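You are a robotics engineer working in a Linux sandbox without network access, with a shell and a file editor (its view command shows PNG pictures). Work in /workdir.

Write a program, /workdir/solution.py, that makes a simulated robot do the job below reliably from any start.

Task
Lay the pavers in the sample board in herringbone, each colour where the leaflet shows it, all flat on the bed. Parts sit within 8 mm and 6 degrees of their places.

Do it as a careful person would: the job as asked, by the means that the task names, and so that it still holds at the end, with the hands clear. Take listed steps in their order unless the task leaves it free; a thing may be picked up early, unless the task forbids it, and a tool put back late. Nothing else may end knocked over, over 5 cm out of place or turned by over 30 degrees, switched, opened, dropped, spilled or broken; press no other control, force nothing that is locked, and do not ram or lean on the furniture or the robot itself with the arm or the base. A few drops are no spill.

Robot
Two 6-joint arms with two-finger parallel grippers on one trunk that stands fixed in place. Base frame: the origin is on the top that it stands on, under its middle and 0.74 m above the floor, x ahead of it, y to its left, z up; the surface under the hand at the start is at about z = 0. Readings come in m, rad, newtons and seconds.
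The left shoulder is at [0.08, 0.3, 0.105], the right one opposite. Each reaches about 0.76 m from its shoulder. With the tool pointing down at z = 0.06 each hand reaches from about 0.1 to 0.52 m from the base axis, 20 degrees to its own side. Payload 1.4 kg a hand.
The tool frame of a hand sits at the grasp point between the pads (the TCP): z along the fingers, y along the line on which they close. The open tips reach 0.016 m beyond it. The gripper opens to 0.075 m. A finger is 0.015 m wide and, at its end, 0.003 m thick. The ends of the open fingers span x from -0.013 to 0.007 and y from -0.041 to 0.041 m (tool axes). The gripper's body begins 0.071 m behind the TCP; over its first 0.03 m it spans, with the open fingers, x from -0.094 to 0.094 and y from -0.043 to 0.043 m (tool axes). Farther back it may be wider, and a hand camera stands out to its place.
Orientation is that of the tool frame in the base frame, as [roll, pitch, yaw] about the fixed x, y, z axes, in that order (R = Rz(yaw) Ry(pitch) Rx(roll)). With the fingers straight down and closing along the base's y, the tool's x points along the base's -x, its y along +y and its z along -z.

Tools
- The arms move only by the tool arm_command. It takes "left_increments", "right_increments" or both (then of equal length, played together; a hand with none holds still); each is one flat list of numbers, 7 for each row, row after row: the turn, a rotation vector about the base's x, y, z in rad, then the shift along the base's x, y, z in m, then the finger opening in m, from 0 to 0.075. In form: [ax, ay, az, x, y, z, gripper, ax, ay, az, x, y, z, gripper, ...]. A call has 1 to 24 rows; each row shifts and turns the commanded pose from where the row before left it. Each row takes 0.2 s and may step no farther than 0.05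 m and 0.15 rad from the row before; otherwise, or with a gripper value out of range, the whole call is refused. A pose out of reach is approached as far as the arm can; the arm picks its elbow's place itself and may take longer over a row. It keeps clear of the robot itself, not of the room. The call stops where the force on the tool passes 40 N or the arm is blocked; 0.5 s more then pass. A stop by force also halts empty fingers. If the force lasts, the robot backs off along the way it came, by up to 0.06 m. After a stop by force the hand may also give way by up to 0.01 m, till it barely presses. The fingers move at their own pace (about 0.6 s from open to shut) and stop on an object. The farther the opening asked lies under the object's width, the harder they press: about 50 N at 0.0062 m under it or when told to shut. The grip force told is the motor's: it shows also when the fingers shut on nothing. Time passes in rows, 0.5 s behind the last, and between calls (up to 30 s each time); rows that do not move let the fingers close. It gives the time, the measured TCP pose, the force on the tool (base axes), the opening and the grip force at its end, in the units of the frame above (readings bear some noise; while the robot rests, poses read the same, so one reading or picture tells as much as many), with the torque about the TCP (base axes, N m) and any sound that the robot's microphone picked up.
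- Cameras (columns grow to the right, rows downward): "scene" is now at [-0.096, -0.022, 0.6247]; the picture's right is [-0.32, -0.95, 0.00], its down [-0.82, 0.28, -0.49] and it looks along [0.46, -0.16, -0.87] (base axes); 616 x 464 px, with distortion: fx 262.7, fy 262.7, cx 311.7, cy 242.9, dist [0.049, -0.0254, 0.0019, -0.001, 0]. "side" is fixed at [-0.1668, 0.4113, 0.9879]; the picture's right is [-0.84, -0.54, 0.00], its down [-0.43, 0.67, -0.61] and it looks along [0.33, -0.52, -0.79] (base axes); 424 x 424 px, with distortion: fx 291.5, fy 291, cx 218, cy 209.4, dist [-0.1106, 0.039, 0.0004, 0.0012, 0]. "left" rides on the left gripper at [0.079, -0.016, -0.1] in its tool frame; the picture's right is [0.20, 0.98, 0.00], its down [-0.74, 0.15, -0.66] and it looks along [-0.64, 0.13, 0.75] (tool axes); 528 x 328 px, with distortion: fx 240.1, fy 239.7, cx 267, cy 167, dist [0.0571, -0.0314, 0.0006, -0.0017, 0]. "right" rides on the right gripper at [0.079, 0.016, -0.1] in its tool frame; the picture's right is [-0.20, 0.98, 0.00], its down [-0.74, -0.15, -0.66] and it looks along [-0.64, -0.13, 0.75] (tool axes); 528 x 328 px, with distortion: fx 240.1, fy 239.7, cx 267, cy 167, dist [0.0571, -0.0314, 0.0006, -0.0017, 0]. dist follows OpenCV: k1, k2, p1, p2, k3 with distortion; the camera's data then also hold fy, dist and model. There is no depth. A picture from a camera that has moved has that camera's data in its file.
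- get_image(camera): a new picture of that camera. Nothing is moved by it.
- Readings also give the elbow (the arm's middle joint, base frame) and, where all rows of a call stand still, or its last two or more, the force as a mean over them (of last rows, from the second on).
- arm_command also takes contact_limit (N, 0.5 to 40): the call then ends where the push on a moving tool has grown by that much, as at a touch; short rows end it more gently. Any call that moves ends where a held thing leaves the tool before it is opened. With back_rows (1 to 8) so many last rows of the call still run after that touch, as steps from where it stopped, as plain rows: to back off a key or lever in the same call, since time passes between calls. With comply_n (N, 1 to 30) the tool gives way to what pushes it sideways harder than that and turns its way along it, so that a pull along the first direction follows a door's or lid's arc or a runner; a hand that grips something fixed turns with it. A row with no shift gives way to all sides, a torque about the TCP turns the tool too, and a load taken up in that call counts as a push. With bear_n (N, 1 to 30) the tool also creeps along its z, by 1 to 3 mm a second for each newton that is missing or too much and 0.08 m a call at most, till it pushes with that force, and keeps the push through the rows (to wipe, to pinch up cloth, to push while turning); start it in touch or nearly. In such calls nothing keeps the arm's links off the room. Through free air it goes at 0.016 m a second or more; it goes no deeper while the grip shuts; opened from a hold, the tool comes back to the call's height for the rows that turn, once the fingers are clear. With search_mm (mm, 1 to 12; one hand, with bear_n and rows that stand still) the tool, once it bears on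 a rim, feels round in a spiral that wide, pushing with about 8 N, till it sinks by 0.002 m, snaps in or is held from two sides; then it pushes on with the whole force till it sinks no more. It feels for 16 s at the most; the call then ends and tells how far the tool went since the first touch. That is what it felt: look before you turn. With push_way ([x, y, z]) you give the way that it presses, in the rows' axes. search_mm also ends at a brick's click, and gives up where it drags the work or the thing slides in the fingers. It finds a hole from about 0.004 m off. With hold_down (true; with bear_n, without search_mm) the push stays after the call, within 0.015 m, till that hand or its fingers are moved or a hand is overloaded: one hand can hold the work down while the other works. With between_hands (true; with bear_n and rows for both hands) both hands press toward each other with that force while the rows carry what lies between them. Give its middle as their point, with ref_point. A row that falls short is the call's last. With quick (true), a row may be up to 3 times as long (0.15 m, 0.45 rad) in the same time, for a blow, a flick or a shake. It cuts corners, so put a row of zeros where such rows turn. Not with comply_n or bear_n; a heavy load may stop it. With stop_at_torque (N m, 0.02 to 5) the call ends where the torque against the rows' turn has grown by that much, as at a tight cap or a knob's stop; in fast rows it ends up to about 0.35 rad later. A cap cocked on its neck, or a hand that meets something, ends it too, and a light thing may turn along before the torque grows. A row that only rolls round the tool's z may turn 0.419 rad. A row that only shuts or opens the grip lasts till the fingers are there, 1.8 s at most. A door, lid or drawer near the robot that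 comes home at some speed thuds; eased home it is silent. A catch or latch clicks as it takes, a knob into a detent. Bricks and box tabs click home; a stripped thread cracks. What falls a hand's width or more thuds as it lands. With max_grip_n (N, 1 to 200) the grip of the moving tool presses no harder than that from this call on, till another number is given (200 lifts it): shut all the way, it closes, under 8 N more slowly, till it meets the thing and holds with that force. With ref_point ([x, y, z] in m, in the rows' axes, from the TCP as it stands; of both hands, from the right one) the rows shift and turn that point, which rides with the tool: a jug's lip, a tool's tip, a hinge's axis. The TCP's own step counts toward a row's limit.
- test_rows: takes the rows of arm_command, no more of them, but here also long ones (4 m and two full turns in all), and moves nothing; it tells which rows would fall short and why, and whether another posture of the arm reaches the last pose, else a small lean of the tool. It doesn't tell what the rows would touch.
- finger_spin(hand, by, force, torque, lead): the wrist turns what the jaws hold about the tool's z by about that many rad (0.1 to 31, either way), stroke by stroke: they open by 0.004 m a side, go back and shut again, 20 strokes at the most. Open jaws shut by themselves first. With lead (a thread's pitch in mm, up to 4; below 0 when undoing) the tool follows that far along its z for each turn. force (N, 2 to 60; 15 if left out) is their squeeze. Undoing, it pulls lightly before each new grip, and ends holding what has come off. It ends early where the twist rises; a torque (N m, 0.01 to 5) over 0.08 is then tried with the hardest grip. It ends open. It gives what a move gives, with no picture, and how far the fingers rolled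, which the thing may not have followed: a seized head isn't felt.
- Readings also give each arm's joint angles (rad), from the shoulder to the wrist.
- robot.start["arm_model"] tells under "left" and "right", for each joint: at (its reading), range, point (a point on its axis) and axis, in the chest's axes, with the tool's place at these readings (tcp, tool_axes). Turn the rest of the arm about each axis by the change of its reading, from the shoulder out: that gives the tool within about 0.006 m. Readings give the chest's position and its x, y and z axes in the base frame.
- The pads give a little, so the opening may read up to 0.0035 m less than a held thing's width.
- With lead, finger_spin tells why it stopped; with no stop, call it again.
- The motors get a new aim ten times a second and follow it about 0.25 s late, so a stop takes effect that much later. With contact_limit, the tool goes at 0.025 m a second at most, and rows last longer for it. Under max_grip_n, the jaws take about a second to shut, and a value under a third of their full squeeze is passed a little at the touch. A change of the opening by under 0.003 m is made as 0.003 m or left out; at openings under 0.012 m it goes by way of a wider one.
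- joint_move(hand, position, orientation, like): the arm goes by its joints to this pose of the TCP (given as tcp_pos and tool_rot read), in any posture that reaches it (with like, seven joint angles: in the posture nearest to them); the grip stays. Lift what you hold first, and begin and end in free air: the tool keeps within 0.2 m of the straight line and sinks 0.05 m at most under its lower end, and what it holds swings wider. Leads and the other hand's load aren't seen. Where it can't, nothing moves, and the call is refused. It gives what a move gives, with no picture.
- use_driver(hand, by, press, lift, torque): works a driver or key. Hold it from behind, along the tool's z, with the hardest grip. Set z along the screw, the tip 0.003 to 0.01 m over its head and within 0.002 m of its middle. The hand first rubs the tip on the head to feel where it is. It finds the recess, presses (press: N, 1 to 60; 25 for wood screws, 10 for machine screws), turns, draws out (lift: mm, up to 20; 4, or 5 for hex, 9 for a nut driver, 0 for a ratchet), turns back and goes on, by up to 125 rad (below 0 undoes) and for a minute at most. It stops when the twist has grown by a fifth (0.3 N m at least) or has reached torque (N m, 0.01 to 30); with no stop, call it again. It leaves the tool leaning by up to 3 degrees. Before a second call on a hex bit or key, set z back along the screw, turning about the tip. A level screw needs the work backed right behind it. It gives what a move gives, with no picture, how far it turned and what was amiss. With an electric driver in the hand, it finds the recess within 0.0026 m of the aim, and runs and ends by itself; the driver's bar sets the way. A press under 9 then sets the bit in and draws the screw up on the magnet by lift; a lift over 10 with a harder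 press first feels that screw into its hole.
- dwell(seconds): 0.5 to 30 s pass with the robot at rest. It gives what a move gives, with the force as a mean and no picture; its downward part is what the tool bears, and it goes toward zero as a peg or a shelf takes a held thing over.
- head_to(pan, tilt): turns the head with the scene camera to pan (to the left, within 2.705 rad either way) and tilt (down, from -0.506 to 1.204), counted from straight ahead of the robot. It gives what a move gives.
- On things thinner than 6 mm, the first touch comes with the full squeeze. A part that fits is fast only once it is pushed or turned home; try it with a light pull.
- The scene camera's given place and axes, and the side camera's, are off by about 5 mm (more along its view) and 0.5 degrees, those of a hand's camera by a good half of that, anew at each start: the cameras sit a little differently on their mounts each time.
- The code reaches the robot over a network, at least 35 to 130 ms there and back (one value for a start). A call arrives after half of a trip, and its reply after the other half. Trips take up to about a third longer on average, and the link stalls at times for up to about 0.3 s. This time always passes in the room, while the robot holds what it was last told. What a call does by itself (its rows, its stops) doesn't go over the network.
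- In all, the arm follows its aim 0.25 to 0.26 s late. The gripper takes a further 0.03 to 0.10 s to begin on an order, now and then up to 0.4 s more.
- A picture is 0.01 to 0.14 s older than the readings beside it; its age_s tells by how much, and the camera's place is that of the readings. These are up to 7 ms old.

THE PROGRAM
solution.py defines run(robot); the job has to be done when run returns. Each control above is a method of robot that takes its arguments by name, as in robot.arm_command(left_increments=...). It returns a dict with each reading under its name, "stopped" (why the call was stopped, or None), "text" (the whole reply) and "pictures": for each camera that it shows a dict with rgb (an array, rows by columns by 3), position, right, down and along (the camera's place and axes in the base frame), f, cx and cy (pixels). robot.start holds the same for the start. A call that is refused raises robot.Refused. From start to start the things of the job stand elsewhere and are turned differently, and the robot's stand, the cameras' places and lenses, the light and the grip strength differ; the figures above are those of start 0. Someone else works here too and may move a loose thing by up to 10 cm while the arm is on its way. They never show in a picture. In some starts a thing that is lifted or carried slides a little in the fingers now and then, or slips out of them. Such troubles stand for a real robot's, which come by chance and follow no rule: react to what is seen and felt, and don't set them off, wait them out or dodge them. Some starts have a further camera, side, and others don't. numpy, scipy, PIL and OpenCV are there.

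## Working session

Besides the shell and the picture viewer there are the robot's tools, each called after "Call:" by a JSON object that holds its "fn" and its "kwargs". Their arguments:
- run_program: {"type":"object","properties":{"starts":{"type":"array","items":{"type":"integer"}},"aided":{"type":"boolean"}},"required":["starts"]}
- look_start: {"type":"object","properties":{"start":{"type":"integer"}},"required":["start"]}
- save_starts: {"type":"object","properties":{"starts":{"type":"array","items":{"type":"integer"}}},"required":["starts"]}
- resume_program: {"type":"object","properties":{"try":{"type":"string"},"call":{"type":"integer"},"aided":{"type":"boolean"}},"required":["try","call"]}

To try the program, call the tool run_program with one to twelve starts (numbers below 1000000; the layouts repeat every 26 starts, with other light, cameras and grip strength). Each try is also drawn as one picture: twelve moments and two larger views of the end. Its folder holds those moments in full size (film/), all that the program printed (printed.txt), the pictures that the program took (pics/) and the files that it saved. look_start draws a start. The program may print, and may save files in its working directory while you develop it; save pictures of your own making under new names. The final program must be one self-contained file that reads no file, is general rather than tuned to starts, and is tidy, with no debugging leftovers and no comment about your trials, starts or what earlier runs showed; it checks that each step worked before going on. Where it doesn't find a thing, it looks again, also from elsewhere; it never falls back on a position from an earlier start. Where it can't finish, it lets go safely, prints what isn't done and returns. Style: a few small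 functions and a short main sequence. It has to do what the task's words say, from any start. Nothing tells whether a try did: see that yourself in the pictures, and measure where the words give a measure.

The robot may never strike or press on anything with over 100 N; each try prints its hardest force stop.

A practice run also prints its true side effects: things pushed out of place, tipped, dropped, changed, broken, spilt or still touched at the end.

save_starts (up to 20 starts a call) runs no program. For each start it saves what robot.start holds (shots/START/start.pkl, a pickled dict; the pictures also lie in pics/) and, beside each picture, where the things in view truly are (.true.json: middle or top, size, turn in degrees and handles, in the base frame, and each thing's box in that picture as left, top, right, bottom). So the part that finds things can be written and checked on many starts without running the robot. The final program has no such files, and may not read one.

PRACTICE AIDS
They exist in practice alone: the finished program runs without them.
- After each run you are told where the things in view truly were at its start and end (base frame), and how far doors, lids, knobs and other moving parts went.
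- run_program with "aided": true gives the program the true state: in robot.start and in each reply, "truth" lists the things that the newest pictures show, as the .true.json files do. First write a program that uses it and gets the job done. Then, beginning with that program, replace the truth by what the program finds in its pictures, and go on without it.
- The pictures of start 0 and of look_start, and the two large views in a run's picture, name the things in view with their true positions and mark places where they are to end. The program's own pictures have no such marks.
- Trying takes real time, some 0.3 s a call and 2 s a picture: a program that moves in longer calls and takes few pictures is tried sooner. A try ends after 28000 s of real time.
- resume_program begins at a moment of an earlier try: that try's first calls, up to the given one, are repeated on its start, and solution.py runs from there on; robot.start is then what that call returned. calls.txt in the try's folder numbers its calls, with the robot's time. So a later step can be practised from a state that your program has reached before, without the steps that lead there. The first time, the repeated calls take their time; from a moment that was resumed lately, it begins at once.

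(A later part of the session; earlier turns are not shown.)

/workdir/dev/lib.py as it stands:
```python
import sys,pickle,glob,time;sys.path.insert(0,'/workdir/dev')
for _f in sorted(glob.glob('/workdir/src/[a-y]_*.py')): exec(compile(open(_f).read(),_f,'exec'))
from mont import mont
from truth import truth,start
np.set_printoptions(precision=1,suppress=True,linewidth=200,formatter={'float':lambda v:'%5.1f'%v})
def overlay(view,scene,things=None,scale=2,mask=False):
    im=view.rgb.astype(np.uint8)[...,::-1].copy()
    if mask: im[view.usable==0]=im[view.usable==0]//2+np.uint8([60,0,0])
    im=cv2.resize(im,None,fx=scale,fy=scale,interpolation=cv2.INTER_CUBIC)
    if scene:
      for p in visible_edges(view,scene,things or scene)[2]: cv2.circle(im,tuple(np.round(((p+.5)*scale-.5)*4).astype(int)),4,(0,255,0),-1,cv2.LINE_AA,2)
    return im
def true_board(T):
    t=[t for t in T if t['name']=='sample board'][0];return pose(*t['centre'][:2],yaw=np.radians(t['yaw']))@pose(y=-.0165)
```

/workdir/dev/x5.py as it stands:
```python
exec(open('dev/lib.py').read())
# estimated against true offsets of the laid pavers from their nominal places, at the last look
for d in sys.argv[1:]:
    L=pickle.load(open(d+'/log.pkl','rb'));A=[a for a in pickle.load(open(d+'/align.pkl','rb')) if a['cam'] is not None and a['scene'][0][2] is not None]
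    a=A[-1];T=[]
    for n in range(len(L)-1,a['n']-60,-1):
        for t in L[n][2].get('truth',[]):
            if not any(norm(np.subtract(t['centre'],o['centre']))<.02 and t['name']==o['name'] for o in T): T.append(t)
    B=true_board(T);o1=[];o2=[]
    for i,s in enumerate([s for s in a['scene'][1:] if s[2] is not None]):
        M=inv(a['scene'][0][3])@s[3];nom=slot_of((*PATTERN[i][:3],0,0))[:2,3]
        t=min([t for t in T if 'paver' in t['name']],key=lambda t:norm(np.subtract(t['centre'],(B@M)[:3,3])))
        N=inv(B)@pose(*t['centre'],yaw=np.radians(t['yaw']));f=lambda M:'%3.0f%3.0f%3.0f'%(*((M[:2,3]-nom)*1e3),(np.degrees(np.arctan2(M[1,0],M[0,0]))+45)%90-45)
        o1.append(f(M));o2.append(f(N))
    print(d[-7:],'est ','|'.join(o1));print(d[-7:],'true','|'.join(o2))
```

Call:
{"fn": "run_program", "kwargs": {"starts": [19,13,5,0,24,7,10,23], "aided": true}}

```text
start 19: the program ran to its end; ended at 1499 s after 1043 calls; force stops 0; side effects: none; picture: runs/018_start19/film.png
truly, at the start (base frame, m): sample board middle [0.386, -0.017, 0.013], turned -89.0 degrees; clay paver middle [0.148, 0.17, 0.013], turned -174.0 degrees; clay paver middle [0.042, -0.12, 0.013], turned 121.0 degrees; clay paver middle [0.292, 0.531, 0.013], turned 179.0 degrees; clay paver middle [0.436, -0.242, 0.013], turned 11.0 degrees; clay paver middle [0.191, 0.38, 0.013], turned -1.0 degrees; clay paver middle [0.272, -0.31, 0.013], turned 29.0 degrees; clay paver middle [0.569, 0.496, 0.013], turned -15.0 degrees; clay paver middle [0.168, -0.431, 0.013], turned 71.0 degrees; clay paver middle [0.594, 0.277, 0.013], turned 14.0 degrees; clay paver middle [0.42, -0.348, 0.013], turned -16.0 degrees; half paver middle [0.181, -0.02, 0.013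], turned -81.0 degrees; half paver middle [0.109, 0.03, 0.013], turned 1.0 degrees; half paver middle [0.309, 0.249, 0.013], turned 51.0 degrees; half paver middle [0.488, -0.48, 0.013], turned -152.0 degrees; leaflet middle [0.655, -0.09, 0.133], turned -91.0 degrees
truly, at the end (base frame, m): sample board middle [0.386, -0.017, 0.013], turned -89.0 degrees; clay paver middle [0.342, 0.036, 0.025], turned 91.0 degrees; clay paver middle [-0.007, -0.091, 0.013], turned 123.0 degrees; clay paver middle [0.396, -0.017, 0.025], turned 91.0 degrees; clay paver middle [0.449, -0.064, 0.025], turned 91.0 degrees; clay paver middle [0.29, 0.084, 0.025], turned -88.0 degrees; clay paver middle [0.079, -0.154, 0.013], turned 145.0 degrees; clay paver middle [0.372, -0.094, 0.025], turned 1.0 degrees; clay paver middle [0.421, 0.064, 0.025], turned -179.0 degrees; clay paver middle [0.423, -0.144, 0.025], turned 2.0 degrees; clay paver middle [0.365, 0.113, 0.025], turned -179.0 degrees; half paver middle [0.442, 0.114, 0.025], turned -89.0 degrees; half paver middle [0.109, 0.03, 0.013], turned 1.0 degrees; half paver middle [0.447, 0.014, 0.025], turned 1.0 degrees; half paver middle [0.488, -0.48, 0.013], turned -152.0 degrees
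Not done: no dark paver could be brought to its place; 10 of 14 pavers are laid.
cpu 239; 24:survey 14 + 0; 109:pick failed; 114:recover True; 454:push; 473:recover True; 574:slid [ -4.7  -1.3]; 644:push; 666:recover True; 758:push; 779:recover True; 787:push; 798:right hand row 5 (row 5: the arm would meet the robot's body; shor; 803:recover True; 819:push; 832:right hand row 6 (row 6: the arm would meet the robot's body; shor; 842:recover False; 865:survey 5 + 10; 868:push; 882:recover False; 906:survey 6 + 10; 911:push; 926:recover False; 950:survey 7 + 10; 957:pick failed; 966:recover False; 990:survey 7 + 10; 996:pick failed; 1005:recover False; 1029:survey 6 + 10

start 13: the program ran to its end; ended at 1273 s after 1014 calls; force stops 0; side effects: none; picture: runs/018_start13/film.png
truly, at the start (base frame, m): sample board middle [0.364, 0.3, 0.013], turned -90.0 degrees; clay paver middle [0.305, 0.793, 0.013], turned 170.0 degrees; clay paver middle [0.145, 0.106, 0.013], turned 57.0 degrees; clay paver middle [0.324, 0.706, 0.013], turned 13.0 degrees; clay paver middle [0.498, 0.065, 0.013], turned 145.0 degrees; clay paver middle [0.643, 0.592, 0.013], turned 123.0 degrees; clay paver middle [0.307, 0.045, 0.013], turned 5.0 degrees; clay paver middle [0.322, 0.589, 0.013], turned -135.0 degrees; clay paver middle [0.418, -0.205, 0.013], turned 164.0 degrees; clay paver middle [0.519, 0.541, 0.013], turned 165.0 degrees; clay paver middle [0.463, -0.025, 0.013], turned 0.0 degrees; half paver middle [0.119, 0.44, 0.013], turned 23.0 degrees; half paver middle [0.138, -0.064, 0.013], turned -142.0 degrees; half paver middle [0.084, 0.631, 0.013], turned 147.0 degrees; half paver middle [0.335, -0.104, 0.013], turned 9.0 degrees; leaflet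 middle [0.682, 0.259, 0.133], turned -92.0 degrees
truly, at the end (base frame, m): sample board middle [0.364, 0.3, 0.013], turned -90.0 degrees; clay paver middle [0.27, 0.4, 0.025], turned 90.0 degrees; clay paver middle [0.425, 0.251, 0.025], turned 89.0 degrees; clay paver middle [0.325, 0.351, 0.025], turned 90.0 degrees; clay paver middle [0.375, 0.302, 0.025], turned 89.0 degrees; clay paver middle [0.271, 0.197, 0.025], turned -89.0 degrees; clay paver middle [0.346, 0.43, 0.025], turned -1.0 degrees; clay paver middle [0.401, 0.378, 0.025], turned 180.0 degrees; clay paver middle [0.401, 0.171, 0.025], turned 179.0 degrees; clay paver middle [0.295, 0.274, 0.025], turned -180.0 degrees; clay paver middle [0.349, 0.223, 0.025], turned 179.0 degrees; half paver middle [0.322, 0.173, 0.025], turned 90.0 degrees; half paver middle [0.426, 0.327, 0.025], turned -91.0 degrees; half paver middle [0.423, 0.428, 0.025], turned 180.0 degrees; half paver middle [0.27, 0.324, 0.025], turned 90.0 degrees
cpu 110; 24:survey 14 + 0; 41:STOP  the held thing left the tool; the commanded pose is now the; 46:recover True; 159:STOP  the held thing left the tool; the commanded pose is now the; 164:recover True; 402:slid [ -3.0  -0.9]; 484:push; 504:recover True; 606:STOP  the held thing left the tool; the commanded pose is now the; 611:recover True; 662:push; 681:recover True; 699:pick failed; 704:recover True; 836:STOP  the held thing left the tool; the commanded pose is now the; 841:recover True; 889:push; 912:recover True; 914:push; 938:recover True; 940:push; 958:recover True

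start 5: the program ran to its end; ended at 973 s after 732 calls; force stops 0; side effects: none; picture: runs/018_start5/film.png
truly, at the start (base frame, m): sample board middle [0.31, -0.292, 0.013], turned 7.0 degrees; clay paver middle [0.299, -0.059, 0.013], turned -4.0 degrees; clay paver middle [0.328, -0.628, 0.013], turned 1.0 degrees; clay paver middle [0.356, 0.163, 0.013], turned -178.0 degrees; clay paver middle [0.461, -0.555, 0.013], turned -15.0 degrees; clay paver middle [0.607, 0.002, 0.013], turned 39.0 degrees; clay paver middle [0.114, -0.523, 0.013], turned 8.0 degrees; clay paver middle [0.398, 0.066, 0.013], turned 2.0 degrees; clay paver middle [0.31, -0.528, 0.013], turned 166.0 degrees; clay paver middle [0.446, -0.036, 0.013], turned -135.0 degrees; clay paver middle [0.331, -0.757, 0.013], turned 55.0 degrees; half paver middle [0.077, -0.132, 0.013], turned -4.0 degrees; half paver middle [0.214, -0.523, 0.013], turned 0.0 degrees; half paver middle [0.586, 0.142, 0.013], turned -128.0 degrees; half paver middle [0.51, -0.732, 0.013], turned 165.0 degrees; leaflet middle [0.652, -0.385, 0.133], turned -91.0 degrees
truly, at the end (base frame, m): sample board middle [0.31, -0.292, 0.013], turned 7.0 degrees; clay paver middle [0.353, -0.225, 0.025], turned 6.0 degrees; clay paver middle [0.309, -0.281, 0.025], turned 6.0 degrees; clay paver middle [0.262, -0.338, 0.025], turned -172.0 degrees; clay paver middle [0.218, -0.397, 0.025], turned 7.0 degrees; clay paver middle [0.607, 0.002, 0.013], turned 39.0 degrees; clay paver middle [0.182, -0.324, 0.025], turned -83.0 degrees; clay paver middle [0.341, -0.357, 0.025], turned -83.0 degrees; clay paver middle [0.231, -0.265, 0.025], turned -83.0 degrees; clay paver middle [0.432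, -0.244, 0.025], turned -83.0 degrees; clay paver middle [0.388, -0.299, 0.025], turned 96.0 degrees; half paver middle [0.278, -0.233, 0.025], turned 7.0 degrees; half paver middle [0.174, -0.249, 0.025], turned -84.0 degrees; half paver middle [0.294, -0.389, 0.025], turned -173.0 degrees; half paver middle [0.51, -0.732, 0.013], turned 165.0 degrees
Not done: no buff paver is within reach; 12 of 14 pavers are laid.
cpu 64; 24:survey 14 + 0; 630:push; 649:recover True

start 0: the program ran to its end; ended at 1039 s after 810 calls; force stops 0; side effects: none; picture: runs/018_start0/film.png
truly, at the start (base frame, m): sample board middle [0.332, -0.264, 0.013], turned -89.0 degrees; clay paver middle [0.109, 0.116, 0.013], turned -75.0 degrees; clay paver middle [0.292, -0.546, 0.013], turned -3.0 degrees; clay paver middle [0.363, 0.022, 0.013], turned 29.0 degrees; clay paver middle [0.455, -0.494, 0.013], turned -8.0 degrees; clay paver middle [0.045, -0.122, 0.013], turned -117.0 degrees; clay paver middle [0.018, -0.523, 0.013], turned 82.0 degrees; clay paver middle [0.561, 0.102, 0.013], turned 111.0 degrees; clay paver middle [0.303, -0.634, 0.013], turned -22.0 degrees; clay paver middle [0.505, 0.216, 0.013], turned 162.0 degrees; clay paver middle [0.533, -0.602, 0.013], turned 177.0 degrees; half paver middle [0.141, -0.199, 0.013], turned 62.0 degrees; half paver middle [0.4, -0.772, 0.013], turned -75.0 degrees; half paver middle [0.231, 0.066, 0.013], turned 87.0 degrees; half paver middle [0.504, -0.691, 0.013], turned 14.0 degrees; box of joint sand middle [0.668, 0.31, 0.085], turned -81.0 degrees
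truly, at the end (base frame, m): sample board middle [0.332, -0.264, 0.013], turned -89.0 degrees; clay paver middle [0.343, -0.263, 0.025], turned 91.0 degrees; clay paver middle [0.394, -0.315, 0.025], turned -89.0 degrees; clay paver middle [0.291, -0.211, 0.025], turned 89.0 degrees; clay paver middle [0.237, -0.163, 0.025], turned 91.0 degrees; clay paver middle [0.045, -0.122, 0.013], turned -117.0 degrees; clay paver middle [0.312, -0.135, 0.025], turned 180.0 degrees; clay paver middle [0.318, -0.341, 0.025], turned 1.0 degrees; clay paver middle [0.367, -0.187, 0.025], turned 0.0 degrees; clay paver middle [0.368, -0.392, 0.025], turned 2.0 degrees; clay paver middle [0.265, -0.291, 0.025], turned -179.0 degrees; half paver middle [0.392, -0.239, 0.025], turned 1.0 degrees; half paver middle [0.239, -0.241, 0.025], turned 1.0 degrees; half paver middle [0.39, -0.134, 0.025], turned 92.0 degrees; half paver middle [0.504, -0.691, 0.013], turned 14.0 degrees
Not done: no buff paver is within reach; 12 of 14 pavers are laid.
cpu 85; 24:survey 14 + 0; 179:pick failed; 184:recover True; 325:pick failed; 330:recover True; 332:push; 356:recover True; 388:slid [ -5.7  -2.2]; 462:slid [ -3.1  -1.1]; 529:push; 549:recover True; 634:push; 659:recover True; 738:push; 767:recover True

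start 24: the program ran to its end; ended at 1071 s after 773 calls; force stops 0; side effects: none; picture: runs/018_start24/film.png
truly, at the start (base frame, m): sample board middle [0.307, -0.311, 0.013], turned 177.0 degrees; clay paver middle [-0.004, -0.104, 0.013], turned 155.0 degrees; clay paver middle [0.077, -0.642, 0.013], turned -101.0 degrees; clay paver middle [0.442, -0.084, 0.013], turned -134.0 degrees; clay paver middle [0.442, -0.537, 0.013], turned 6.0 degrees; clay paver middle [0.14, -0.004, 0.013], turned -82.0 degrees; clay paver middle [0.229, -0.537, 0.013], turned 8.0 degrees; clay paver middle [0.278, 0.025, 0.013], turned 2.0 degrees; clay paver middle [0.196, -0.749, 0.013], turned -141.0 degrees; clay paver middle [0.504, 0.185, 0.013], turned -74.0 degrees; clay paver middle [0.378, -0.701, 0.013], turned -173.0 degrees; half paver middle [0.235, -0.103, 0.013], turned 68.0 degrees; half paver middle [0.267, -0.625, 0.013], turned 131.0 degrees; half paver middle [0.437, 0.013, 0.013], turned -92.0 degrees; half paver middle [0.431, -0.792, 0.013], turned 15.0 degrees; leaflet middle [0.625, -0.26, 0.133], turned -93.0 degrees
truly, at the end (base frame, m): sample board middle [0.307, -0.311, 0.013], turned 177.0 degrees; clay paver middle [0.209, -0.213, 0.025], turned -3.0 degrees; clay paver middle [0.255, -0.369, 0.025], turned -3.0 degrees; clay paver middle [0.36, -0.273, 0.025], turned 177.0 degrees; clay paver middle [0.414, -0.223, 0.025], turned -3.0 degrees; clay paver middle [0.306, -0.321, 0.025], turned 177.0 degrees; clay paver middle [0.436, -0.303, 0.025], turned -92.0 degrees; clay paver middle [0.382, -0.351, 0.025], turned -93.0 degrees; clay paver middle [0.176, -0.339, 0.025], turned 87.0 degrees; clay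 paver middle [0.284, -0.242, 0.025], turned 87.0 degrees; clay paver middle [0.23, -0.291, 0.025], turned -94.0 degrees; half paver middle [0.433, -0.38, 0.025], turned 87.0 degrees; half paver middle [0.33, -0.372, 0.025], turned -3.0 degrees; half paver middle [0.336, -0.22, 0.025], turned -93.0 degrees; half paver middle [0.18, -0.263, 0.025], turned -93.0 degrees
cpu 73; 24:survey 14 + 0; 76:pick failed; 88:recover True; 621:push; 642:recover True

start 7: the program ran to its end; ended at 1478 s after 1098 calls; force stops 0; side effects: none; picture: runs/018_start7/film.png
truly, at the start (base frame, m): sample board middle [0.398, 0.099, 0.013], turned 86.0 degrees; clay paver middle [0.174, 0.072, 0.013], turned -20.0 degrees; clay paver middle [0.166, -0.333, 0.013], turned 78.0 degrees; clay paver middle [0.195, 0.457, 0.013], turned -100.0 degrees; clay paver middle [0.548, -0.337, 0.013], turned 25.0 degrees; clay paver middle [0.592, 0.383, 0.013], turned -39.0 degrees; clay paver middle [0.167, -0.071, 0.013], turned -102.0 degrees; clay paver middle [0.475, 0.375, 0.013], turned -85.0 degrees; clay paver middle [0.309, -0.348, 0.013], turned -21.0 degrees; clay paver middle [0.393, 0.606, 0.013], turned -176.0 degrees; clay paver middle [0.416, -0.223, 0.013], turned 116.0 degrees; half paver middle [0.166, 0.215, 0.013], turned 40.0 degrees; half paver middle [0.263, -0.237, 0.013], turned 150.0 degrees; half paver middle [0.445, 0.486, 0.013], turned 124.0 degrees; half paver middle [0.441, -0.33, 0.013], turned -32.0 degrees
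truly, at the end (base frame, m): sample board middle [0.398, 0.099, 0.013], turned 85.0 degrees; clay paver middle [0.339, 0.152, 0.025], turned -94.0 degrees; clay paver middle [0.499, 0.194, 0.025], turned 86.0 degrees; clay paver middle [0.388, 0.097, 0.025], turned 85.0 degrees; clay paver middle [0.434, 0.043, 0.025], turned -96.0 degrees; clay paver middle [0.482, -0.012, 0.025], turned 85.0 degrees; clay paver middle [0.402, -0.031, 0.025], turned 175.0 degrees; clay paver middle [0.355, 0.023, 0.025], turned 175.0 degrees; clay paver middle [0.42, 0.171, 0.025], turned 176.0 degrees; clay paver middle [0.372, 0.232, 0.025], turned 175.0 degrees; clay paver middle [0.468, 0.118, 0.025], turned -4.0 degrees; half paver middle [0.489, 0.066, 0.025], turned 86.0 degrees; half paver middle [0.326, -0.026, 0.025], turned 175.0 degrees; half paver middle [0.334, 0.076, 0.025], turned -94.0 degrees; half paver middle [0.447, 0.22, 0.025], turned -5.0 degrees
cpu 109; 24:survey 14 + 0; 79:pick failed; 84:recover True; 160:STOP  the held thing left the tool; the commanded pose is now the; 160:heard thud; 165:recover True; 235:slid [ -4.0  -3.7]; 458:slid [ -5.1  -0.9]; 490:push; 516:recover True; 564:slid [ -4.8  -1.2]; 574:slid [  4.5   6.9]; 732:slid [  6.4  -4.2]; 736:slid [ -3.1   5.7]; 745:slid [  4.0  -5.3]; 748:slid [  9.0  -3.5]; 750:slid [ -3.3   1.6]; 752:slid [-10.5   6.8]; 891:left hand  row 1 (row 1: the arm can't take that pose from this po; 907:push; 919:right hand row 3 (row 3: the arm would meet the robot's body; shor; 924:recover True; 932:push; 955:recover True; 1009:pick failed; 1014:recover True; 1034:pick failed; 1039:recover True

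start 10: the program ran to its end; ended at 1280 s after 963 calls; force stops 0; side effects: none; picture: runs/018_start10/film.png
truly, at the start (base frame, m): sample board middle [0.363, 0.219, 0.013], turned -90.0 degrees; clay paver middle [0.358, 0.451, 0.013], turned -2.0 degrees; clay paver middle [0.358, -0.241, 0.013], turned 174.0 degrees; clay paver middle [0.366, 0.72, 0.013], turned -94.0 degrees; clay paver middle [0.318, -0.052, 0.013], turned -4.0 degrees; clay paver middle [0.674, 0.492, 0.013], turned -47.0 degrees; clay paver middle [0.12, 0.166, 0.013], turned -132.0 degrees; clay paver middle [0.333, 0.558, 0.013], turned 5.0 degrees; clay paver middle [0.195, -0.22, 0.013], turned -175.0 degrees; clay paver middle [0.155, 0.6, 0.013], turned -8.0 degrees; clay paver middle [0.519, -0.094, 0.013], turned -61.0 degrees; half paver middle [0.518, 0.484, 0.013], turned -118.0 degrees; half paver middle [0.173, -0.02, 0.013], turned 33.0 degrees; half paver middle [0.467, 0.625, 0.013], turned 89.0 degrees; half paver middle [0.598, -0.235, 0.013], turned 19.0 degrees
truly, at the end (base frame, m): sample board middle [0.363, 0.219, 0.013], turned -90.0 degrees; clay paver middle [0.424, 0.17, 0.025], turned -90.0 degrees; clay paver middle [0.323, 0.272, 0.025], turned -91.0 degrees; clay paver middle [0.269, 0.322, 0.025], turned -90.0 degrees; clay paver middle [0.373, 0.221, 0.025], turned -90.0 degrees; clay paver middle [0.27, 0.115, 0.025], turned -90.0 degrees; clay paver middle [0.294, 0.193, 0.025], turned 1.0 degrees; clay paver middle [0.346, 0.348, 0.025], turned 0.0 degrees; clay paver middle [0.397, 0.089, 0.025], turned 180.0 degrees; clay paver middle [0.399, 0.297, 0.025], turned 180.0 degrees; clay paver middle [0.349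, 0.141, 0.025], turned 0.0 degrees; half paver middle [0.423, 0.246, 0.025], turned 90.0 degrees; half paver middle [0.423, 0.347, 0.025], turned -93.0 degrees; half paver middle [0.321, 0.09, 0.025], turned 0.0 degrees; half paver middle [0.269, 0.245, 0.025], turned 90.0 degrees
cpu 97; 24:survey 14 + 0; 217:pick failed; 222:recover True; 458:push; 477:recover True; 533:push; 562:recover True; 649:push; 669:recover True; 717:push; 743:recover True; 816:push; 842:recover True; 892:push; 913:recover True

start 23: the program ran to its end; ended at 1248 s after 953 calls; force stops 0; side effects: none; picture: runs/018_start23/film.png
truly, at the start (base frame, m): sample board middle [0.397, -0.214, 0.013], turned -96.0 degrees; clay paver middle [0.064, 0.145, 0.013], turned -154.0 degrees; clay paver middle [0.268, -0.518, 0.013], turned 4.0 degrees; clay paver middle [0.313, 0.27, 0.013], turned 45.0 degrees; clay paver middle [0.492, -0.73, 0.013], turned 53.0 degrees; clay paver middle [0.349, 0.015, 0.013], turned -179.0 degrees; clay paver middle [0.307, -0.445, 0.013], turned 3.0 degrees; clay paver middle [0.168, 0.021, 0.013], turned -153.0 degrees; clay paver middle [0.127, -0.586, 0.013], turned 53.0 degrees; clay paver middle [0.341, 0.128, 0.013], turned 33.0 degrees; clay paver middle [0.439, -0.553, 0.013], turned 36.0 degrees; half paver middle [0.125, -0.168, 0.013], turned -102.0 degrees; half paver middle [0.194, -0.377, 0.013], turned -98.0 degrees; half paver middle [0.556, 0.205, 0.013], turned -102.0 degrees; half paver middle [0.261, -0.684, 0.013], turned 74.0 degrees; box of joint sand middle [0.718, 0.36, 0.085], turned -81.0 degrees
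truly, at the end (base frame, m): sample board middle [0.397, -0.214, 0.013], turned -96.0 degrees; clay paver middle [0.317, -0.1, 0.025], turned 84.0 degrees; clay paver middle [0.454, -0.269, 0.025], turned -96.0 degrees; clay paver middle [0.362, -0.155, 0.025], turned 83.0 degrees; clay paver middle [0.294, -0.304, 0.025], turned -96.0 degrees; clay paver middle [0.407, -0.215, 0.025], turned -97.0 degrees; clay paver middle [0.442, -0.141, 0.025], turned -6.0 degrees; clay paver middle [0.418, -0.346, 0.025], turned 174.0 degrees; clay paver middle [0.396, -0.083, 0.025], turned 173.0 degrees; clay paver middle [0.326, -0.231, 0.025], turned -7.0 degrees; clay paver middle [0.375, -0.289, 0.025], turned -5.0 degrees; half paver middle [0.307, -0.178, 0.025], turned -96.0 degrees; half paver middle [0.46, -0.194, 0.025], turned -97.0 degrees; half paver middle [0.341, -0.336, 0.025], turned 83.0 degrees; half paver middle [0.471, -0.092, 0.025], turned 173.0 degrees
cpu 98; 24:survey 14 + 0; 111:not seated; 117:not seated; 122:recover True; 141:slid [ -3.9   1.3]; 478:push; 503:recover True; 754:push; 772:recover True; 847:push; 874:recover True; 876:push; 897:recover True
```

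```bash
cd /workdir/runs && for s in 13 7; do grep -h -B4 "held thing left" 018_start$s/trace.txt | grep "picked\|STOP" | cut -c1-110; done; for s in 19 0 24 7 10 13; do echo == $s; grep -h -B6 -A3 "pick failed" 018_start$s/trace.txt | grep -v "test" | cut -c1-150 | head -40; done
```

```text
  41   67.3 !! STOP  the held thing left the tool; the commanded pose is now the
 159  196.8 !! STOP  the held thing left the tool; the commanded pose is now the
 606  756.2 !! STOP  the held thing left the tool; the commanded pose is now the
 834 1027.0 picked hold [ -0.6  -0.5   1.0  -0.3   0.5   0.0] tips [ -0.9  -3.1  -1.4] bias [ -0.7   0.5   0.3
 836 1033.1 !! STOP  the held thing left the tool; the commanded pose is now the
 159  213.0 picked hold [ -1.7  -0.6   3.6  -0.3  -7.8  -0.2] tips [ -0.5  -0.3   3.2] bias [ -0.3  -0.9   0.4
 160  214.8 !! STOP  the held thing left the tool; the commanded pose is now the
== 19
  99  145.5   align cam [  0.9   0.1   2.2  -0.2   0.3   0.0] 0.77 sd [  2.9   2.9   0.7   0.9   0.6   1.1]
  99  145.5 relay
 104  154.2 pick left dark(0.159,-0.121,0.013,-45) lean -0.15 q [-75.9  39.2  72.6  61.2   4.3  28.3]
 109  165.9   align cam [  4.4   2.4   4.6  -0.4   0.6  -0.0] 0.09 sd [  5.6   5.3   1.8   0.9   0.9   1.0]
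 109  165.9 !! pick failed
 113  169.4   align cam [ 16.5  -2.2  -9.9   0.6   0.7  -0.1] 0.88 0.00 sd [  2.7   1.2   2.3   0.3   0.3   0.4]
 114  169.4   align held [  0.0  -1.3   0.0   0.0   0.0  -1.6] 0.84 sd [  0.4   0.6   0.0   0.0   0.0   1.0]
 114  169.4 fallen 0.84 dark(0.151,-0.225,0.013,-45) tilt 0 true(0.161,-0.220,0.013,135,tilt 0) 0
--
 950 1314.7 !! survey 7 + 10
 950 1314.7 board(0.369,-0.018,0.000,-89) dark(-0.117,0.242,0.013,90) dark(-0.117,0.361,0.013,90) buff(0.108,0.031,0.013,0) red(-0.009,-0.092,0.013,12
 953 1328.9 pick left dark(-0.117,0.361,0.013,90) lean 0.60 q [132.9  16.0 123.0  67.9  22.6 -40.4]
 957 1340.8   align cam [  4.4  -1.4  -4.1   0.0   0.1  -0.1] 0.40 sd [  5.3   6.2   3.9   1.3   1.3   1.4]
 957 1340.8 !! pick failed
 961 1344.2   align cam [ -0.0   0.0   0.0  -0.0   0.0  -0.0] 0.00 0.00 0.00 0.00 0.00 0.00 0.00 0.00 0.00 0.00 0.00 sd [  8.5   8.3   8.0   1.5   1.5
 962 1344.2   align held [  1.3  -1.1   0.0   0.0   0.0  -0.2] 0.10 sd [  0.8   0.5   0.0   0.0   0.0   0.9]
 962 1344.2 fallen 0.10 dark(-0.237,0.360,0.013,90) tilt 0 true(0.109,0.030,0.013,1,tilt 0) 0
--
 990 1390.8 !! survey 7 + 10
 990 1390.8 board(0.369,-0.018,0.000,-89) buff(0.109,0.031,0.013,1) red(-0.009,-0.091,0.013,123) dark(0.080,-0.154,0.013,144) buff(0.489,-0.481,0.013,
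 992 1390.8 pick right dark(-0.117,-0.362,0.013,-90) lean 0.60 q [-132.5  17.5 123.5  63.5 -22.4  38.1]
 996 1416.0   align cam [ -1.8   2.4   5.3  -0.4   0.1  -0.1] 0.21 sd [  5.5   6.2   3.4   1.2   1.1   1.3]
 996 1416.0 !! pick failed
1000 1420.2   align cam [  0.0   0.0   0.0  -0.0  -0.0   0.0] 0.00 0.00 0.00 0.00 0.00 0.00 0.00 0.00 0.00 0.00 0.00 sd [  8.1   8.3   6.9   1.4   1.2
1001 1420.2   align held [ -0.8   0.7   0.0   0.0   0.0   0.5] 0.07 sd [  0.9   0.9   0.0   0.0   0.0   1.6]
1001 1420.2 fallen 0.07 dark(-0.261,-0.343,0.013,-64) tilt 0 true(-0.007,-0.091,0.013,123,tilt 0) 0
== 0
 174  223.1   go True tip [138.0 -205.1  22.0] err [ -3.0  -0.2   4.0] F [2.4, -0.7, 9.1]
 175  223.1   align cam [  0.1  -0.1   0.0   0.0  -0.1   0.0] 0.89 sd [  0.6   0.7   0.5   0.7   0.7   0.6]
 176  224.4   go True tip [138.5 -204.8  21.4] err [ -2.7   0.1   3.5] F [0.6, 0.2, 12.8]
 177  224.4   align cam [  0.3  -0.2  -0.1   0.0  -0.1   0.0] 0.92 sd [  0.6   0.6   0.4   0.6   0.7   0.6]
 178  225.7   go True tip [139.1 -205.2  21.8] err [ -2.4  -0.6   3.8] F [1.2, 2.7, 14.1]
 179  225.7   align cam [  0.3  -0.0  -0.0   0.1  -0.0  -0.0] 0.91 sd [  0.5   0.6   0.4   0.6   0.7   0.5]
 179  225.7 !! pick failed
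 183  230.4   align cam [ -3.4  -0.3  -3.5   0.5  -0.8  -0.1] 0.87 0.00 0.88 0.00 sd [  1.3   1.1   1.2   0.3   0.5   0.3]
 184  230.4   align held [ -0.6  -0.0   0.0   0.0   0.0   1.2] 0.89 sd [  0.2   0.2   0.0   0.0   0.0   0.5]
 184  230.4 fallen 0.89 buff(0.144,-0.209,0.013,-27) tilt 0 true(0.141,-0.199,0.013,62,tilt 0) 0
--
 317  397.6 laid True 0.4,-0.0,0.6 | 0.3,-5.1,1.6 | 1.9,-1.1,0.4 | 3.5,-0.3,-0.3 | 1.5,0.5,-0.4 | 1.1,1.3,-0.0 miss 4.0
 317  397.6 ==== FILL 7 ('dark', 5, 0.5, 0.5, 0.3)
 321  404.8 pick left dark(0.500,0.214,0.013,-18) lean -0.15 q [-11.2  43.2  65.8  62.5  -1.0  -6.6]
 325  413.2   align cam [ 39.7 -13.9  -7.9  -1.5   4.5  -0.3] 0.50 sd [  8.0   8.6   2.0   0.9   0.7   2.0]
 325  413.2 !! pick failed
 329  416.7   align cam [  0.0   0.0   0.0   0.0  -0.0   0.0] 0.00 0.00 0.00 0.00 0.00 0.00 0.00 sd [ 17.4  20.8  20.6   2.2   3.5   2.9]
 330  416.7   align held [ -0.3  -0.3   0.0   0.0   0.0  -0.3] 0.71 sd [  0.4   0.2   0.0   0.0   0.0   0.3]
 330  416.7 fallen 0.71 dark(0.581,0.209,0.013,-20) tilt 0 true(0.576,0.212,0.013,161,tilt 0) 0
== 24
  70  104.7 laid True 0.2,-1.3,0.0 miss 1.7
  70  104.7 ==== FILL 2 ('dark', 0, 1.5, -0.5, 1.3)
  72  104.7 pick right dark(0.283,0.017,0.013,1) lean -0.00 q [ 51.7  33.1  83.3  61.6   0.9 -49.9]
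  76  111.6   align cam [ -0.8   0.2  -0.1   0.0   0.0  -0.0] 0.12 sd [  5.0   4.4   1.0   0.9   0.8   0.9]
  76  111.6 !! pick failed
  80  115.5   align cam [  3.4   2.9 -10.4  -1.2   0.9  -0.1] 0.83 0.71 sd [  4.5   2.0   2.4   0.3   0.4   0.5]
  81  115.5   align held [ -0.1   0.1   0.0   0.0   0.0   0.6] 0.54 sd [  0.3   0.2   0.0   0.0   0.0   0.3]
  81  115.5 fallen 0.54 dark(0.272,0.096,0.013,13) tilt 0 true(0.258,0.085,0.013,9,tilt 0) 0
== 7
  73  105.4 pick right dark(0.425,-0.214,0.013,116) lean -0.15 q [ 12.4  22.1  99.0  58.3  11.1 100.0]
  77  111.2   align cam [  1.8  -1.2  -0.1   0.5  -0.7  -0.0] 0.87 sd [  4.3   4.4   0.9   0.7   0.4   0.9]
  78  113.4   go True tip [418.0 -210.9  34.7] err [  0.6  -1.7  -0.6] F [1.0, -0.8, 1.7]
  79  113.4   align cam [ -0.5   4.6  -0.1  -0.0  -0.0   0.1] 0.06 sd [  1.3   1.1   1.0   0.7   0.4   0.8]
  79  113.4 !! pick failed
  83  117.7   align cam [ -1.1   3.0  -0.7  -0.2   0.1  -0.5] 0.75 0.64 sd [  1.5   2.4   1.5   0.5   0.3   0.4]
  84  117.7   align held [ -0.1   0.4   0.0   0.0   0.0   0.4] 0.87 sd [  0.3   0.2   0.0   0.0   0.0   0.4]
  84  117.7 fallen 0.87 dark(0.434,-0.149,0.013,115) tilt 0 true(0.437,-0.161,0.013,115,tilt 0) 0
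--
1004 1359.2   go True tip [168.1 -96.3  18.4] err [  2.5 -12.2   3.9] F [-1.4, 1.7, 0.6]
1005 1359.2   align cam [ -0.1  -0.1  -0.0   0.0  -0.0  -0.0] 0.92 sd [  0.6   0.6   0.3   0.4   0.2   0.4]
1006 1360.7   go True tip [168.0 -96.2  18.0] err [  2.2 -11.9   3.5] F [-0.7, 2.6, 0.4]
1007 1360.7   align cam [  0.0  -0.0   0.1   0.0   0.0  -0.0] 0.92 sd [  0.6   0.6   0.2   0.3   0.2   0.4]
1008 1362.3   go True tip [167.9 -96.0  18.0] err [  2.3 -11.6   3.5] F [-0.1, 0.9, 0.2]
1009 1362.3   align cam [  0.0   0.1   0.1   0.0   0.0   0.0] 0.92 sd [  0.5   0.5   0.2   0.3   0.1   0.4]
1009 1362.3 !! pick failed
1013 1366.9   align cam [ -0.0   0.0   0.0  -0.0   0.0   0.0] 0.00 0.00 0.00 0.00 0.00 0.00 0.00 0.00 0.00 0.00 0.00 0.00 0.00 0.00 sd [  2.0   2.0   
1014 1366.9   align held [ -0.6   0.7   0.0   0.0   0.0   0.1] 0.91 sd [  0.1   0.1   0.0   0.0   0.0   0.2]
1014 1366.9 fallen 0.91 red(0.165,-0.084,0.013,178) tilt 0 true(0.169,-0.093,0.013,-1,tilt 0) 0
--
1029 1391.2   go True tip [169.5 -82.3  12.7] err [  0.3   1.2  -3.9] F [-0.3, -0.5, 0.8]
1030 1391.2   align cam [ -0.0   0.0  -0.0   0.0  -0.1   0.0] 0.90 sd [  0.6   0.7   0.3   0.3   0.1   0.5]
1031 1392.6   go True tip [169.2 -82.5  12.6] err [  0.1   1.0  -4.0] F [-0.8, 2.0, -0.7]
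1032 1392.6   align cam [  0.0   0.0   0.1   0.0  -0.0   0.0] 0.90 sd [  0.6   0.6   0.3   0.3   0.1   0.4]
1033 1394.0   go True tip [169.2 -83.4  12.6] err [  0.1   0.1  -4.0] F [-0.9, 1.7, 0.3]
1034 1394.0   align cam [ -0.1   0.1   0.0  -0.0  -0.0  -0.0] 0.90 sd [  0.5   0.6   0.3   0.3   0.1   0.4]
1034 1394.0 !! pick failed
1038 1398.5   align cam [  6.8   2.2   0.0  -0.3  -0.1   0.1] 0.79 0.84 0.82 0.43 0.07 0.86 0.00 0.69 0.42 0.74 0.25 0.00 0.27 0.00 sd [  0.9   0.9   
1039 1398.5   align held [ -1.4   0.1   0.0   0.0   0.0  -0.1] 0.88 sd [  0.4   0.1   0.0   0.0   0.0   0.2]
1039 1398.5 fallen 0.88 red(0.162,-0.081,0.013,-1) tilt 0 true(0.169,-0.093,0.013,-1,tilt 0) 0
== 10
 211  269.0 pick left red(0.362,0.446,0.013,-2) lean -0.00 q [ 24.6  23.3  98.1  57.3  -1.1 -26.3]
 215  275.2   align cam [  1.3  -0.2  -1.1  -0.3   0.9  -0.0] 0.90 sd [  4.1   4.1   0.5   0.7   0.4   0.9]
 216  277.2   go True tip [364.8 446.0  37.6] err [  0.1  -0.2   3.1] F [1.0, -0.6, 0.3]
 217  277.2   align cam [  1.4   1.0   0.0  -0.0  -0.0   0.1] 0.03 sd [  1.2   1.2   1.0   0.7   0.5   0.8]
 217  277.2 !! pick failed
 221  281.0   align cam [ -0.2  -1.2   1.7   0.6  -1.0  -0.7] 0.81 0.87 0.88 0.79 0.31 sd [  0.8   0.4   0.9   0.3   0.2   0.2]
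 222  281.0   align held [ -0.2  -0.3   0.0   0.0   0.0  -1.1] 0.81 sd [  0.3   0.2   0.0   0.0   0.0   0.3]
 222  281.0 fallen 0.81 red(0.452,0.474,0.013,-3) tilt 0 true(0.444,0.480,0.013,-3,tilt 0) 0
== 13
 693  862.8   go True tip [461.6 555.4  13.3] err [  0.2   1.2  -3.3] F [-0.1, 0.2, 1.1]
 694  862.8   align cam [  0.3  -0.1   0.4   0.1   0.0  -0.0] 0.85 sd [  0.6   0.7   0.3   0.4   0.1   0.5]
 695  864.1   go True tip [461.6 554.9  12.6] err [ -0.1   0.7  -4.0] F [0.1, 0.8, 0.9]
 696  864.1   align cam [  0.1   0.0   0.0   0.0   0.0  -0.0] 0.85 sd [  0.6   0.6   0.3   0.3   0.1   0.5]
 698  866.6   go True tip [461.7 554.4  14.0] err [ -0.1   0.3  -2.6] F [3.6, 3.1, 0.7]
 699  866.6   align cam [  0.6  -0.0   1.2   0.1   0.0  -0.1] 0.84 sd [  0.7   0.7   0.3   0.3   0.1   0.5]
 699  866.6 !! pick failed
 703  871.1   align cam [  2.0   0.1  -1.5  -0.3  -0.2   0.5] 0.74 0.81 0.73 0.87 0.00 0.00 0.00 0.00 0.00 0.00 0.00 sd [  0.6   0.5   0.9   0.3   0.2
 704  871.1   align held [  0.6  -0.1   0.0   0.0   0.0  -1.3] 0.86 sd [  0.2   0.1   0.0   0.0   0.0   0.2]
 704  871.1 fallen 0.86 dark(0.459,0.556,0.013,-17) tilt 0 true(0.457,0.554,0.013,163,tilt 0) 0
```

```bash
cd /workdir/runs && for s in 19 13 5 0 24 7 10 23; do grep -h " tamp" 018_start$s/trace.txt | awk '{printf "%s ",$5}'; echo; done; cd ..; python3 dev/x5.py runs/018_start{13,24,7,10,23}; grep -h "board(" runs/018_start{5,0}/trace.txt; grep -h picked runs/018_start{5,0}/trace.txt | tail -1
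```

```text
1.0 -0.4 0.5 0.1 0.8 0.6 0.0 0.8 0.2 0.1 
-0.3 -0.9 -0.9 -0.6 0.4 -0.5 -0.2 -0.2 -0.4 -0.1 0.5 -0.4 -0.1 -0.3 
-3.3 -0.4 0.8 0.2 0.9 1.3 0.8 1.1 0.7 -0.5 1.6 0.2 
-0.8 -0.6 0.6 0.7 0.4 0.4 -0.6 0.4 -1.1 0.1 0.0 -0.8 
-0.1 -4.6 -0.6 -1.0 -1.5 -0.9 -0.9 -0.3 -1.9 0.6 -1.0 -1.8 -1.5 -1.8 
3.3 0.9 0.5 0.4 0.8 0.7 0.2 1.2 2.5 0.6 0.5 -1.5 1.0 1.2 
-0.3 -1.2 -1.4 -1.0 -1.1 -0.7 -1.7 -0.7 -1.0 -1.1 -0.8 -0.9 -0.8 -1.7 
0.8 1.1 1.6 1.4 1.2 1.4 0.8 1.5 -0.0 0.9 1.4 2.0 1.8 1.2 
start13 est    1 -3 -0| -1 -1 -1| -1  0 -0| -2 -1 -1| -2  1 -0| -2  2 -1|  1  2 -0|  0  4 -0|  3 -1 -1|  1  2 -1|  1 -1  0|  3 -0  0| -1  1  0|  0  1 -0
start13 true   2 -2 -0|  0 -2 -1| -0  2 -0| -1  1 -1| -3 -0 -1| -2  2 -1| -1  2 -1|  1  4  0|  4  1  0| -1  2 -1| -0 -0  0|  2  1  0| -3  1  0| -1  2  1
start24 est   -1  2  0|  1  0  2| -0 -1 -0| -1 -1  0| -3 -0 -0| -1  0  0|  0  3  0|  1  1  0|  3 -0 -2| -0  1 -0|  2  1  0|  3  1  1| -0  2  0|  0  3  0
start24 true   1  1 -0|  2  2  1|  1  1  0| -0 -2  0| -3 -1  0|  0  1  0| -1 -1 -0|  1  2  0|  2  1  0| -0  1 -1|  1  1 -0|  2  2  0| -1  1  0| -1  2  0
_start7 est   -1  0 -0| -0  1  0|  1  0  0| -2  1 -0| -4  2  1| -2  1  1|  2  1  0|  1  2 -3|  2 -2 -0|  8  1  1| -0  1  0|  4 -0 -0| -4  5  0|  0  3  0
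_start7 true  -1 -1  0|  1  1  0| -1  1  0| -2  0  1| -4  2  1| -3  0  0|  0  2  0| -1  2 -1|  1  1  0| -4  1  1| -1  0  1|  1  1  1| -5  4  0| -1  2  1
start10 est    1 -0 -3| -0  0 -1| -1  1 -0| -1 -2  1| -2  1 -0| -2  1 -1|  1  1 -0| -1  3 -0|  2  1 -0|  1  2  0|  0 -1  1|  1  1 -0| -0  2  0|  1  1  0
start10 true   2 -1 -3|  1 -1  0| -0  1 -0| -1 -1  0| -3 -0  0| -2  1  0|  0 -1 -0| -1  3 -1|  1  1  0|  0  3  0| -0 -0  1|  0  1  0| -1  1  0| -0  2  0
start23 est    1 -1  1| -2  1 -1| -0 -0  1| -1 -1 -1| -1  2 -0|  1  1 -0|  1  0  0| -3  2 -1| -2  4  0|  1  2  1|  1 -1 -0|  0  2  0|  1  0 -0| -0  1  1
start23 true   1 -1 -1| -0  2 -1|  1  2  0| -0 -1 -1| -3  1  0| -0  1 -1| -1 -1 -0| -3  2 -1| -1  3  0| -1  2  1| -2 -0 -1| -0  1  0| -3 -0 -1| -4  1  0
  24   33.0 board(0.316,-0.307,0.000,7) red(0.303,-0.065,0.013,-4) red(0.337,-0.633,0.013,1) red(0.470,-0.559,0.013,165) dark(0.341,-0.763,0.013,55) dark(0.315,-0.533,0.013,166) dark(0.404,0.068,0.013,2) buff(0.222,-0.527,0.013,-0) dark(0.451,-0.042,0.013,45) buff(0.592,0.137,0.013,52) dark(0.119,-0.527,0.013,8) buff(0.084,-0.128,0.013,-3) red(0.613,-0.003,0.013,39) red(0.361,0.167,0.013,3) buff(0.520,-0.737,0.013,-9)
  24   33.6 board(0.320,-0.271,0.000,-88) buff(0.239,0.067,0.013,-3) buff(0.144,-0.206,0.013,62) red(0.307,-0.557,0.013,-2) red(0.375,0.024,0.013,29) dark(0.500,0.214,0.013,162) red(0.107,0.111,0.013,105) red(0.054,-0.124,0.013,64) dark(0.557,0.100,0.013,112) dark(0.548,-0.613,0.013,-3) dark(0.318,-0.647,0.013,159) red(0.472,-0.502,0.013,172) dark(0.029,-0.536,0.013,83) buff(0.421,-0.787,0.013,17) buff(0.525,-0.703,0.013,10)
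 782  997.4 picked hold [ -1.0   0.7   4.7   0.4 -18.9   0.4] tips [  1.6   1.7   2.4] bias [  1.2  -0.2   0.2  -1.6  -0.2   2.7] [ -3.6 -11.3  -1.1]
```

```bash
cd /workdir/runs && grep -v "align\|  go \|feel\|lower \|test\|tamp\|laid " 018_start19/trace.txt | sed -n '/^ *7[2-9][0-9] /,/^ *95[0-9] /p' | cut -c1-220 | head -60; grep "^ *[0-9]* *[0-9.]* pick [lr]\|relay" 018_start19/trace.txt | cut -c1-70 | head -24; grep -h "!! .*hand\|!! STOP" 018_start7/trace.txt | cut -c1-170
```

```text
 752 1004.6 ==== FILL 11 ('dark', 3, 2.5, 0.7, 0.7)
 754 1004.6 refused
 756 1004.6 refused
 758 1004.6 !! push
 758 1004.6 push right dark(0.151,-0.225,0.013,-45) to [119.2 -193.7] tilt 17 0.03 q [ -1.6  -0.4 134.1  62.4   2.6 -42.3]
 776 1028.6 fallen 0.28 dark(0.060,-0.246,0.013,-92) tilt 0 true(0.130,-0.191,0.013,137,tilt 0) 0
 779 1034.0 fallen 0.80 dark(0.124,-0.192,0.024,-43) tilt 10 true(0.130,-0.191,0.013,137,tilt 0) 0
 779 1034.0 !! recover True
 783 1045.9 refused
 785 1045.9 refused
 787 1045.9 !! push
 787 1045.9 push right dark(0.124,-0.192,0.024,-43) to [ 32.5 -107.0] tilt 17 0.0 q [ 26.2   7.7 129.5  66.0   9.5  23.2]
 798 1064.9 !! right hand row 5 (row 5: the arm would meet the robot's body; short by 0.003 m and 0.0 rad)
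 803 1069.5 fallen 0.83 dark(0.122,-0.187,0.026,-42) tilt 3 true(0.126,-0.185,0.013,139,tilt 0) 0
 803 1069.5 !! recover True
 807 1081.3 refused
 809 1081.3 refused
 811 1081.3 refused
 813 1081.3 refused
 815 1081.3 refused
 817 1081.3 refused
 819 1081.3 !! push
 819 1081.3 push right dark(0.122,-0.187,0.026,-42) to [ 28.5 -104.2] tilt 17 0.03 q [ 36.4 -16.5 140.9  67.8  12.0 104.6]
 832 1110.5 !! right hand row 6 (row 6: the arm would meet the robot's body; short by 0.006 m and 0.017 rad)
 837 1115.8 fallen 0.20 dark(0.078,-0.159,0.038,-37) tilt 0 true(0.079,-0.154,0.013,145,tilt 0) 0
 840 1121.8 fallen 0.46 dark(0.080,-0.162,0.037,-32) tilt 27 true(0.079,-0.154,0.013,145,tilt 0) 0
 842 1121.8 fallen 0.42 dark(0.079,-0.162,0.037,-33) tilt 31 true(0.079,-0.154,0.013,145,tilt 0) 0
 842 1121.8 !! recover False
 865 1162.3 !! survey 5 + 10
 865 1162.3 board(0.369,-0.018,0.000,-89) dark(-0.116,0.356,0.013,90) buff(0.108,0.031,0.013,1) dark(0.080,-0.154,0.013,144) buff(0.488,-0.480,0.013,27) red(-0.009,-0.091,0.013,123)
 868 1175.8 !! push
 868 1175.8 push left dark(-0.116,0.356,0.013,90) to [-71.4 356.5] tilt 40 0.0 q [131.6 -17.6 156.2  22.5  36.3 -51.1]
 878 1192.0 fallen 0.00 dark(-0.124,0.239,0.013,104) tilt 0 true(0.109,0.030,0.013,1,tilt 0) 0
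 880 1192.0 fallen 0.00 dark(-0.124,0.239,0.013,104) tilt 0 true(0.109,0.030,0.013,1,tilt 0) 0
 882 1192.0 fallen 0.00 dark(-0.124,0.239,0.013,104) tilt 0 true(0.109,0.030,0.013,1,tilt 0) 0
 882 1192.0 !! recover False
 906 1236.0 !! survey 6 + 10
 906 1236.0 board(0.369,-0.018,0.000,-89) dark(-0.117,0.244,0.013,90) dark(-0.117,-0.224,0.013,90) buff(0.108,0.031,0.013,1) dark(0.080,-0.155,0.013,144) buff(0.488,-0.481,0.013,28) red(-0.008,-0.092,0.013,123)
 908 1236.0 refused
 911 1253.5 !! push
 911 1253.5 push left dark(-0.117,0.244,0.013,90) to [-71.6 243.6] tilt 34 0.0 q [-132.7 -16.0 151.8  27.7 -30.3  44.0]
 922 1270.3 fallen 0.01 dark(0.017,0.262,0.013,73) tilt 0 true(0.109,0.030,0.013,1,tilt 0) 0
 924 1270.3 fallen 0.06 dark(0.017,0.262,0.013,73) tilt 0 true(0.109,0.030,0.013,1,tilt 0) 0
 926 1270.3 fallen 0.00 dark(-0.073,0.151,0.013,78) tilt 0 true(0.109,0.030,0.013,1,tilt 0) 0
 926 1270.3 !! recover False
 950 1314.7 !! survey 7 + 10
  26   32.5 pick left buff(0.183,-0.019,0.013,8) lean -0.15 q [-66.7  
  74  109.5 pick right dark(0.275,-0.311,0.013,29) lean -0.00 q [  2.2
  99  145.5 relay
 104  154.2 pick left dark(0.159,-0.121,0.013,-45) lean -0.15 q [-75.9
 119  183.4 pick right dark(0.421,-0.351,0.013,-16) lean -0.00 q [ -8.
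 145  219.2 relay
 150  227.2 pick left dark(0.160,-0.090,0.013,-179) lean -0.00 q [-80.
 203  300.1 pick right dark(0.169,-0.434,0.013,-109) lean -0.00 q [-61
 228  339.5 relay
 233  347.5 pick left dark(0.161,-0.089,0.013,1) lean -0.30 q [-77.3  
 275  400.4 pick left buff(0.311,0.248,0.013,51) lean -0.30 q [-15.2  
 334  465.8 pick right red(0.439,-0.242,0.013,11) lean -0.30 q [  9.4 
 398  540.2 pick left red(0.294,0.532,0.013,-1) lean -0.30 q [ 46.7  1
 475  634.6 pick left dark(0.543,0.268,0.013,15) lean -0.30 q [ -4.7  
 500  675.2 relay
 505  684.2 pick right dark(0.160,-0.088,0.013,-0) lean -0.15 q [ 62.9
 557  748.8 pick left red(0.151,0.173,0.013,6) lean -0.15 q [-51.5 -22
 604  807.6 pick left red(0.193,0.382,0.013,-1) lean 0.15 q [ 21.0  -5
 668  890.6 pick left dark(0.496,0.513,0.013,-16) lean -0.30 q [ 27.2 
 700  937.3 relay
 705  946.4 pick right dark(0.160,-0.089,0.013,-1) lean -0.15 q [ 62.6
 953 1328.9 pick left dark(-0.117,0.361,0.013,90) lean 0.60 q [132.9  
 992 1390.8 pick right dark(-0.117,-0.362,0.013,-90) lean 0.60 q [-132
 160  214.8 !! STOP  the held thing left the tool; the commanded pose is now the
 891 1193.9 !! left hand  row 1 (row 1: the arm can't take that pose from this posture; short by 0.0 m and 0.052 rad)
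 919 1234.1 !! right hand row 3 (row 3: the arm would meet the robot's body; short by 0.005 m and 0.0 rad)
```

```bash
cd /workdir && cat dev/pics.py; python3 dev/pics.py runs/018_start19 928 950 3 1
```

```text
exec(open('dev/lib.py').read())
# pics.py run lo hi cols scale
L=pickle.load(open(sys.argv[1]+'/log.pkl','rb'));ims=[];lab=[]
for n in range(int(sys.argv[2]),int(sys.argv[3])+1):
    if L[n][0]=='get_image': ims.append(list(L[n][2]['pictures'].values())[0]['rgb'][...,::-1].copy());lab.append(n)
mont(ims,'/tmp/a.png',int(sys.argv[4]),float(sys.argv[5]),lab)
```

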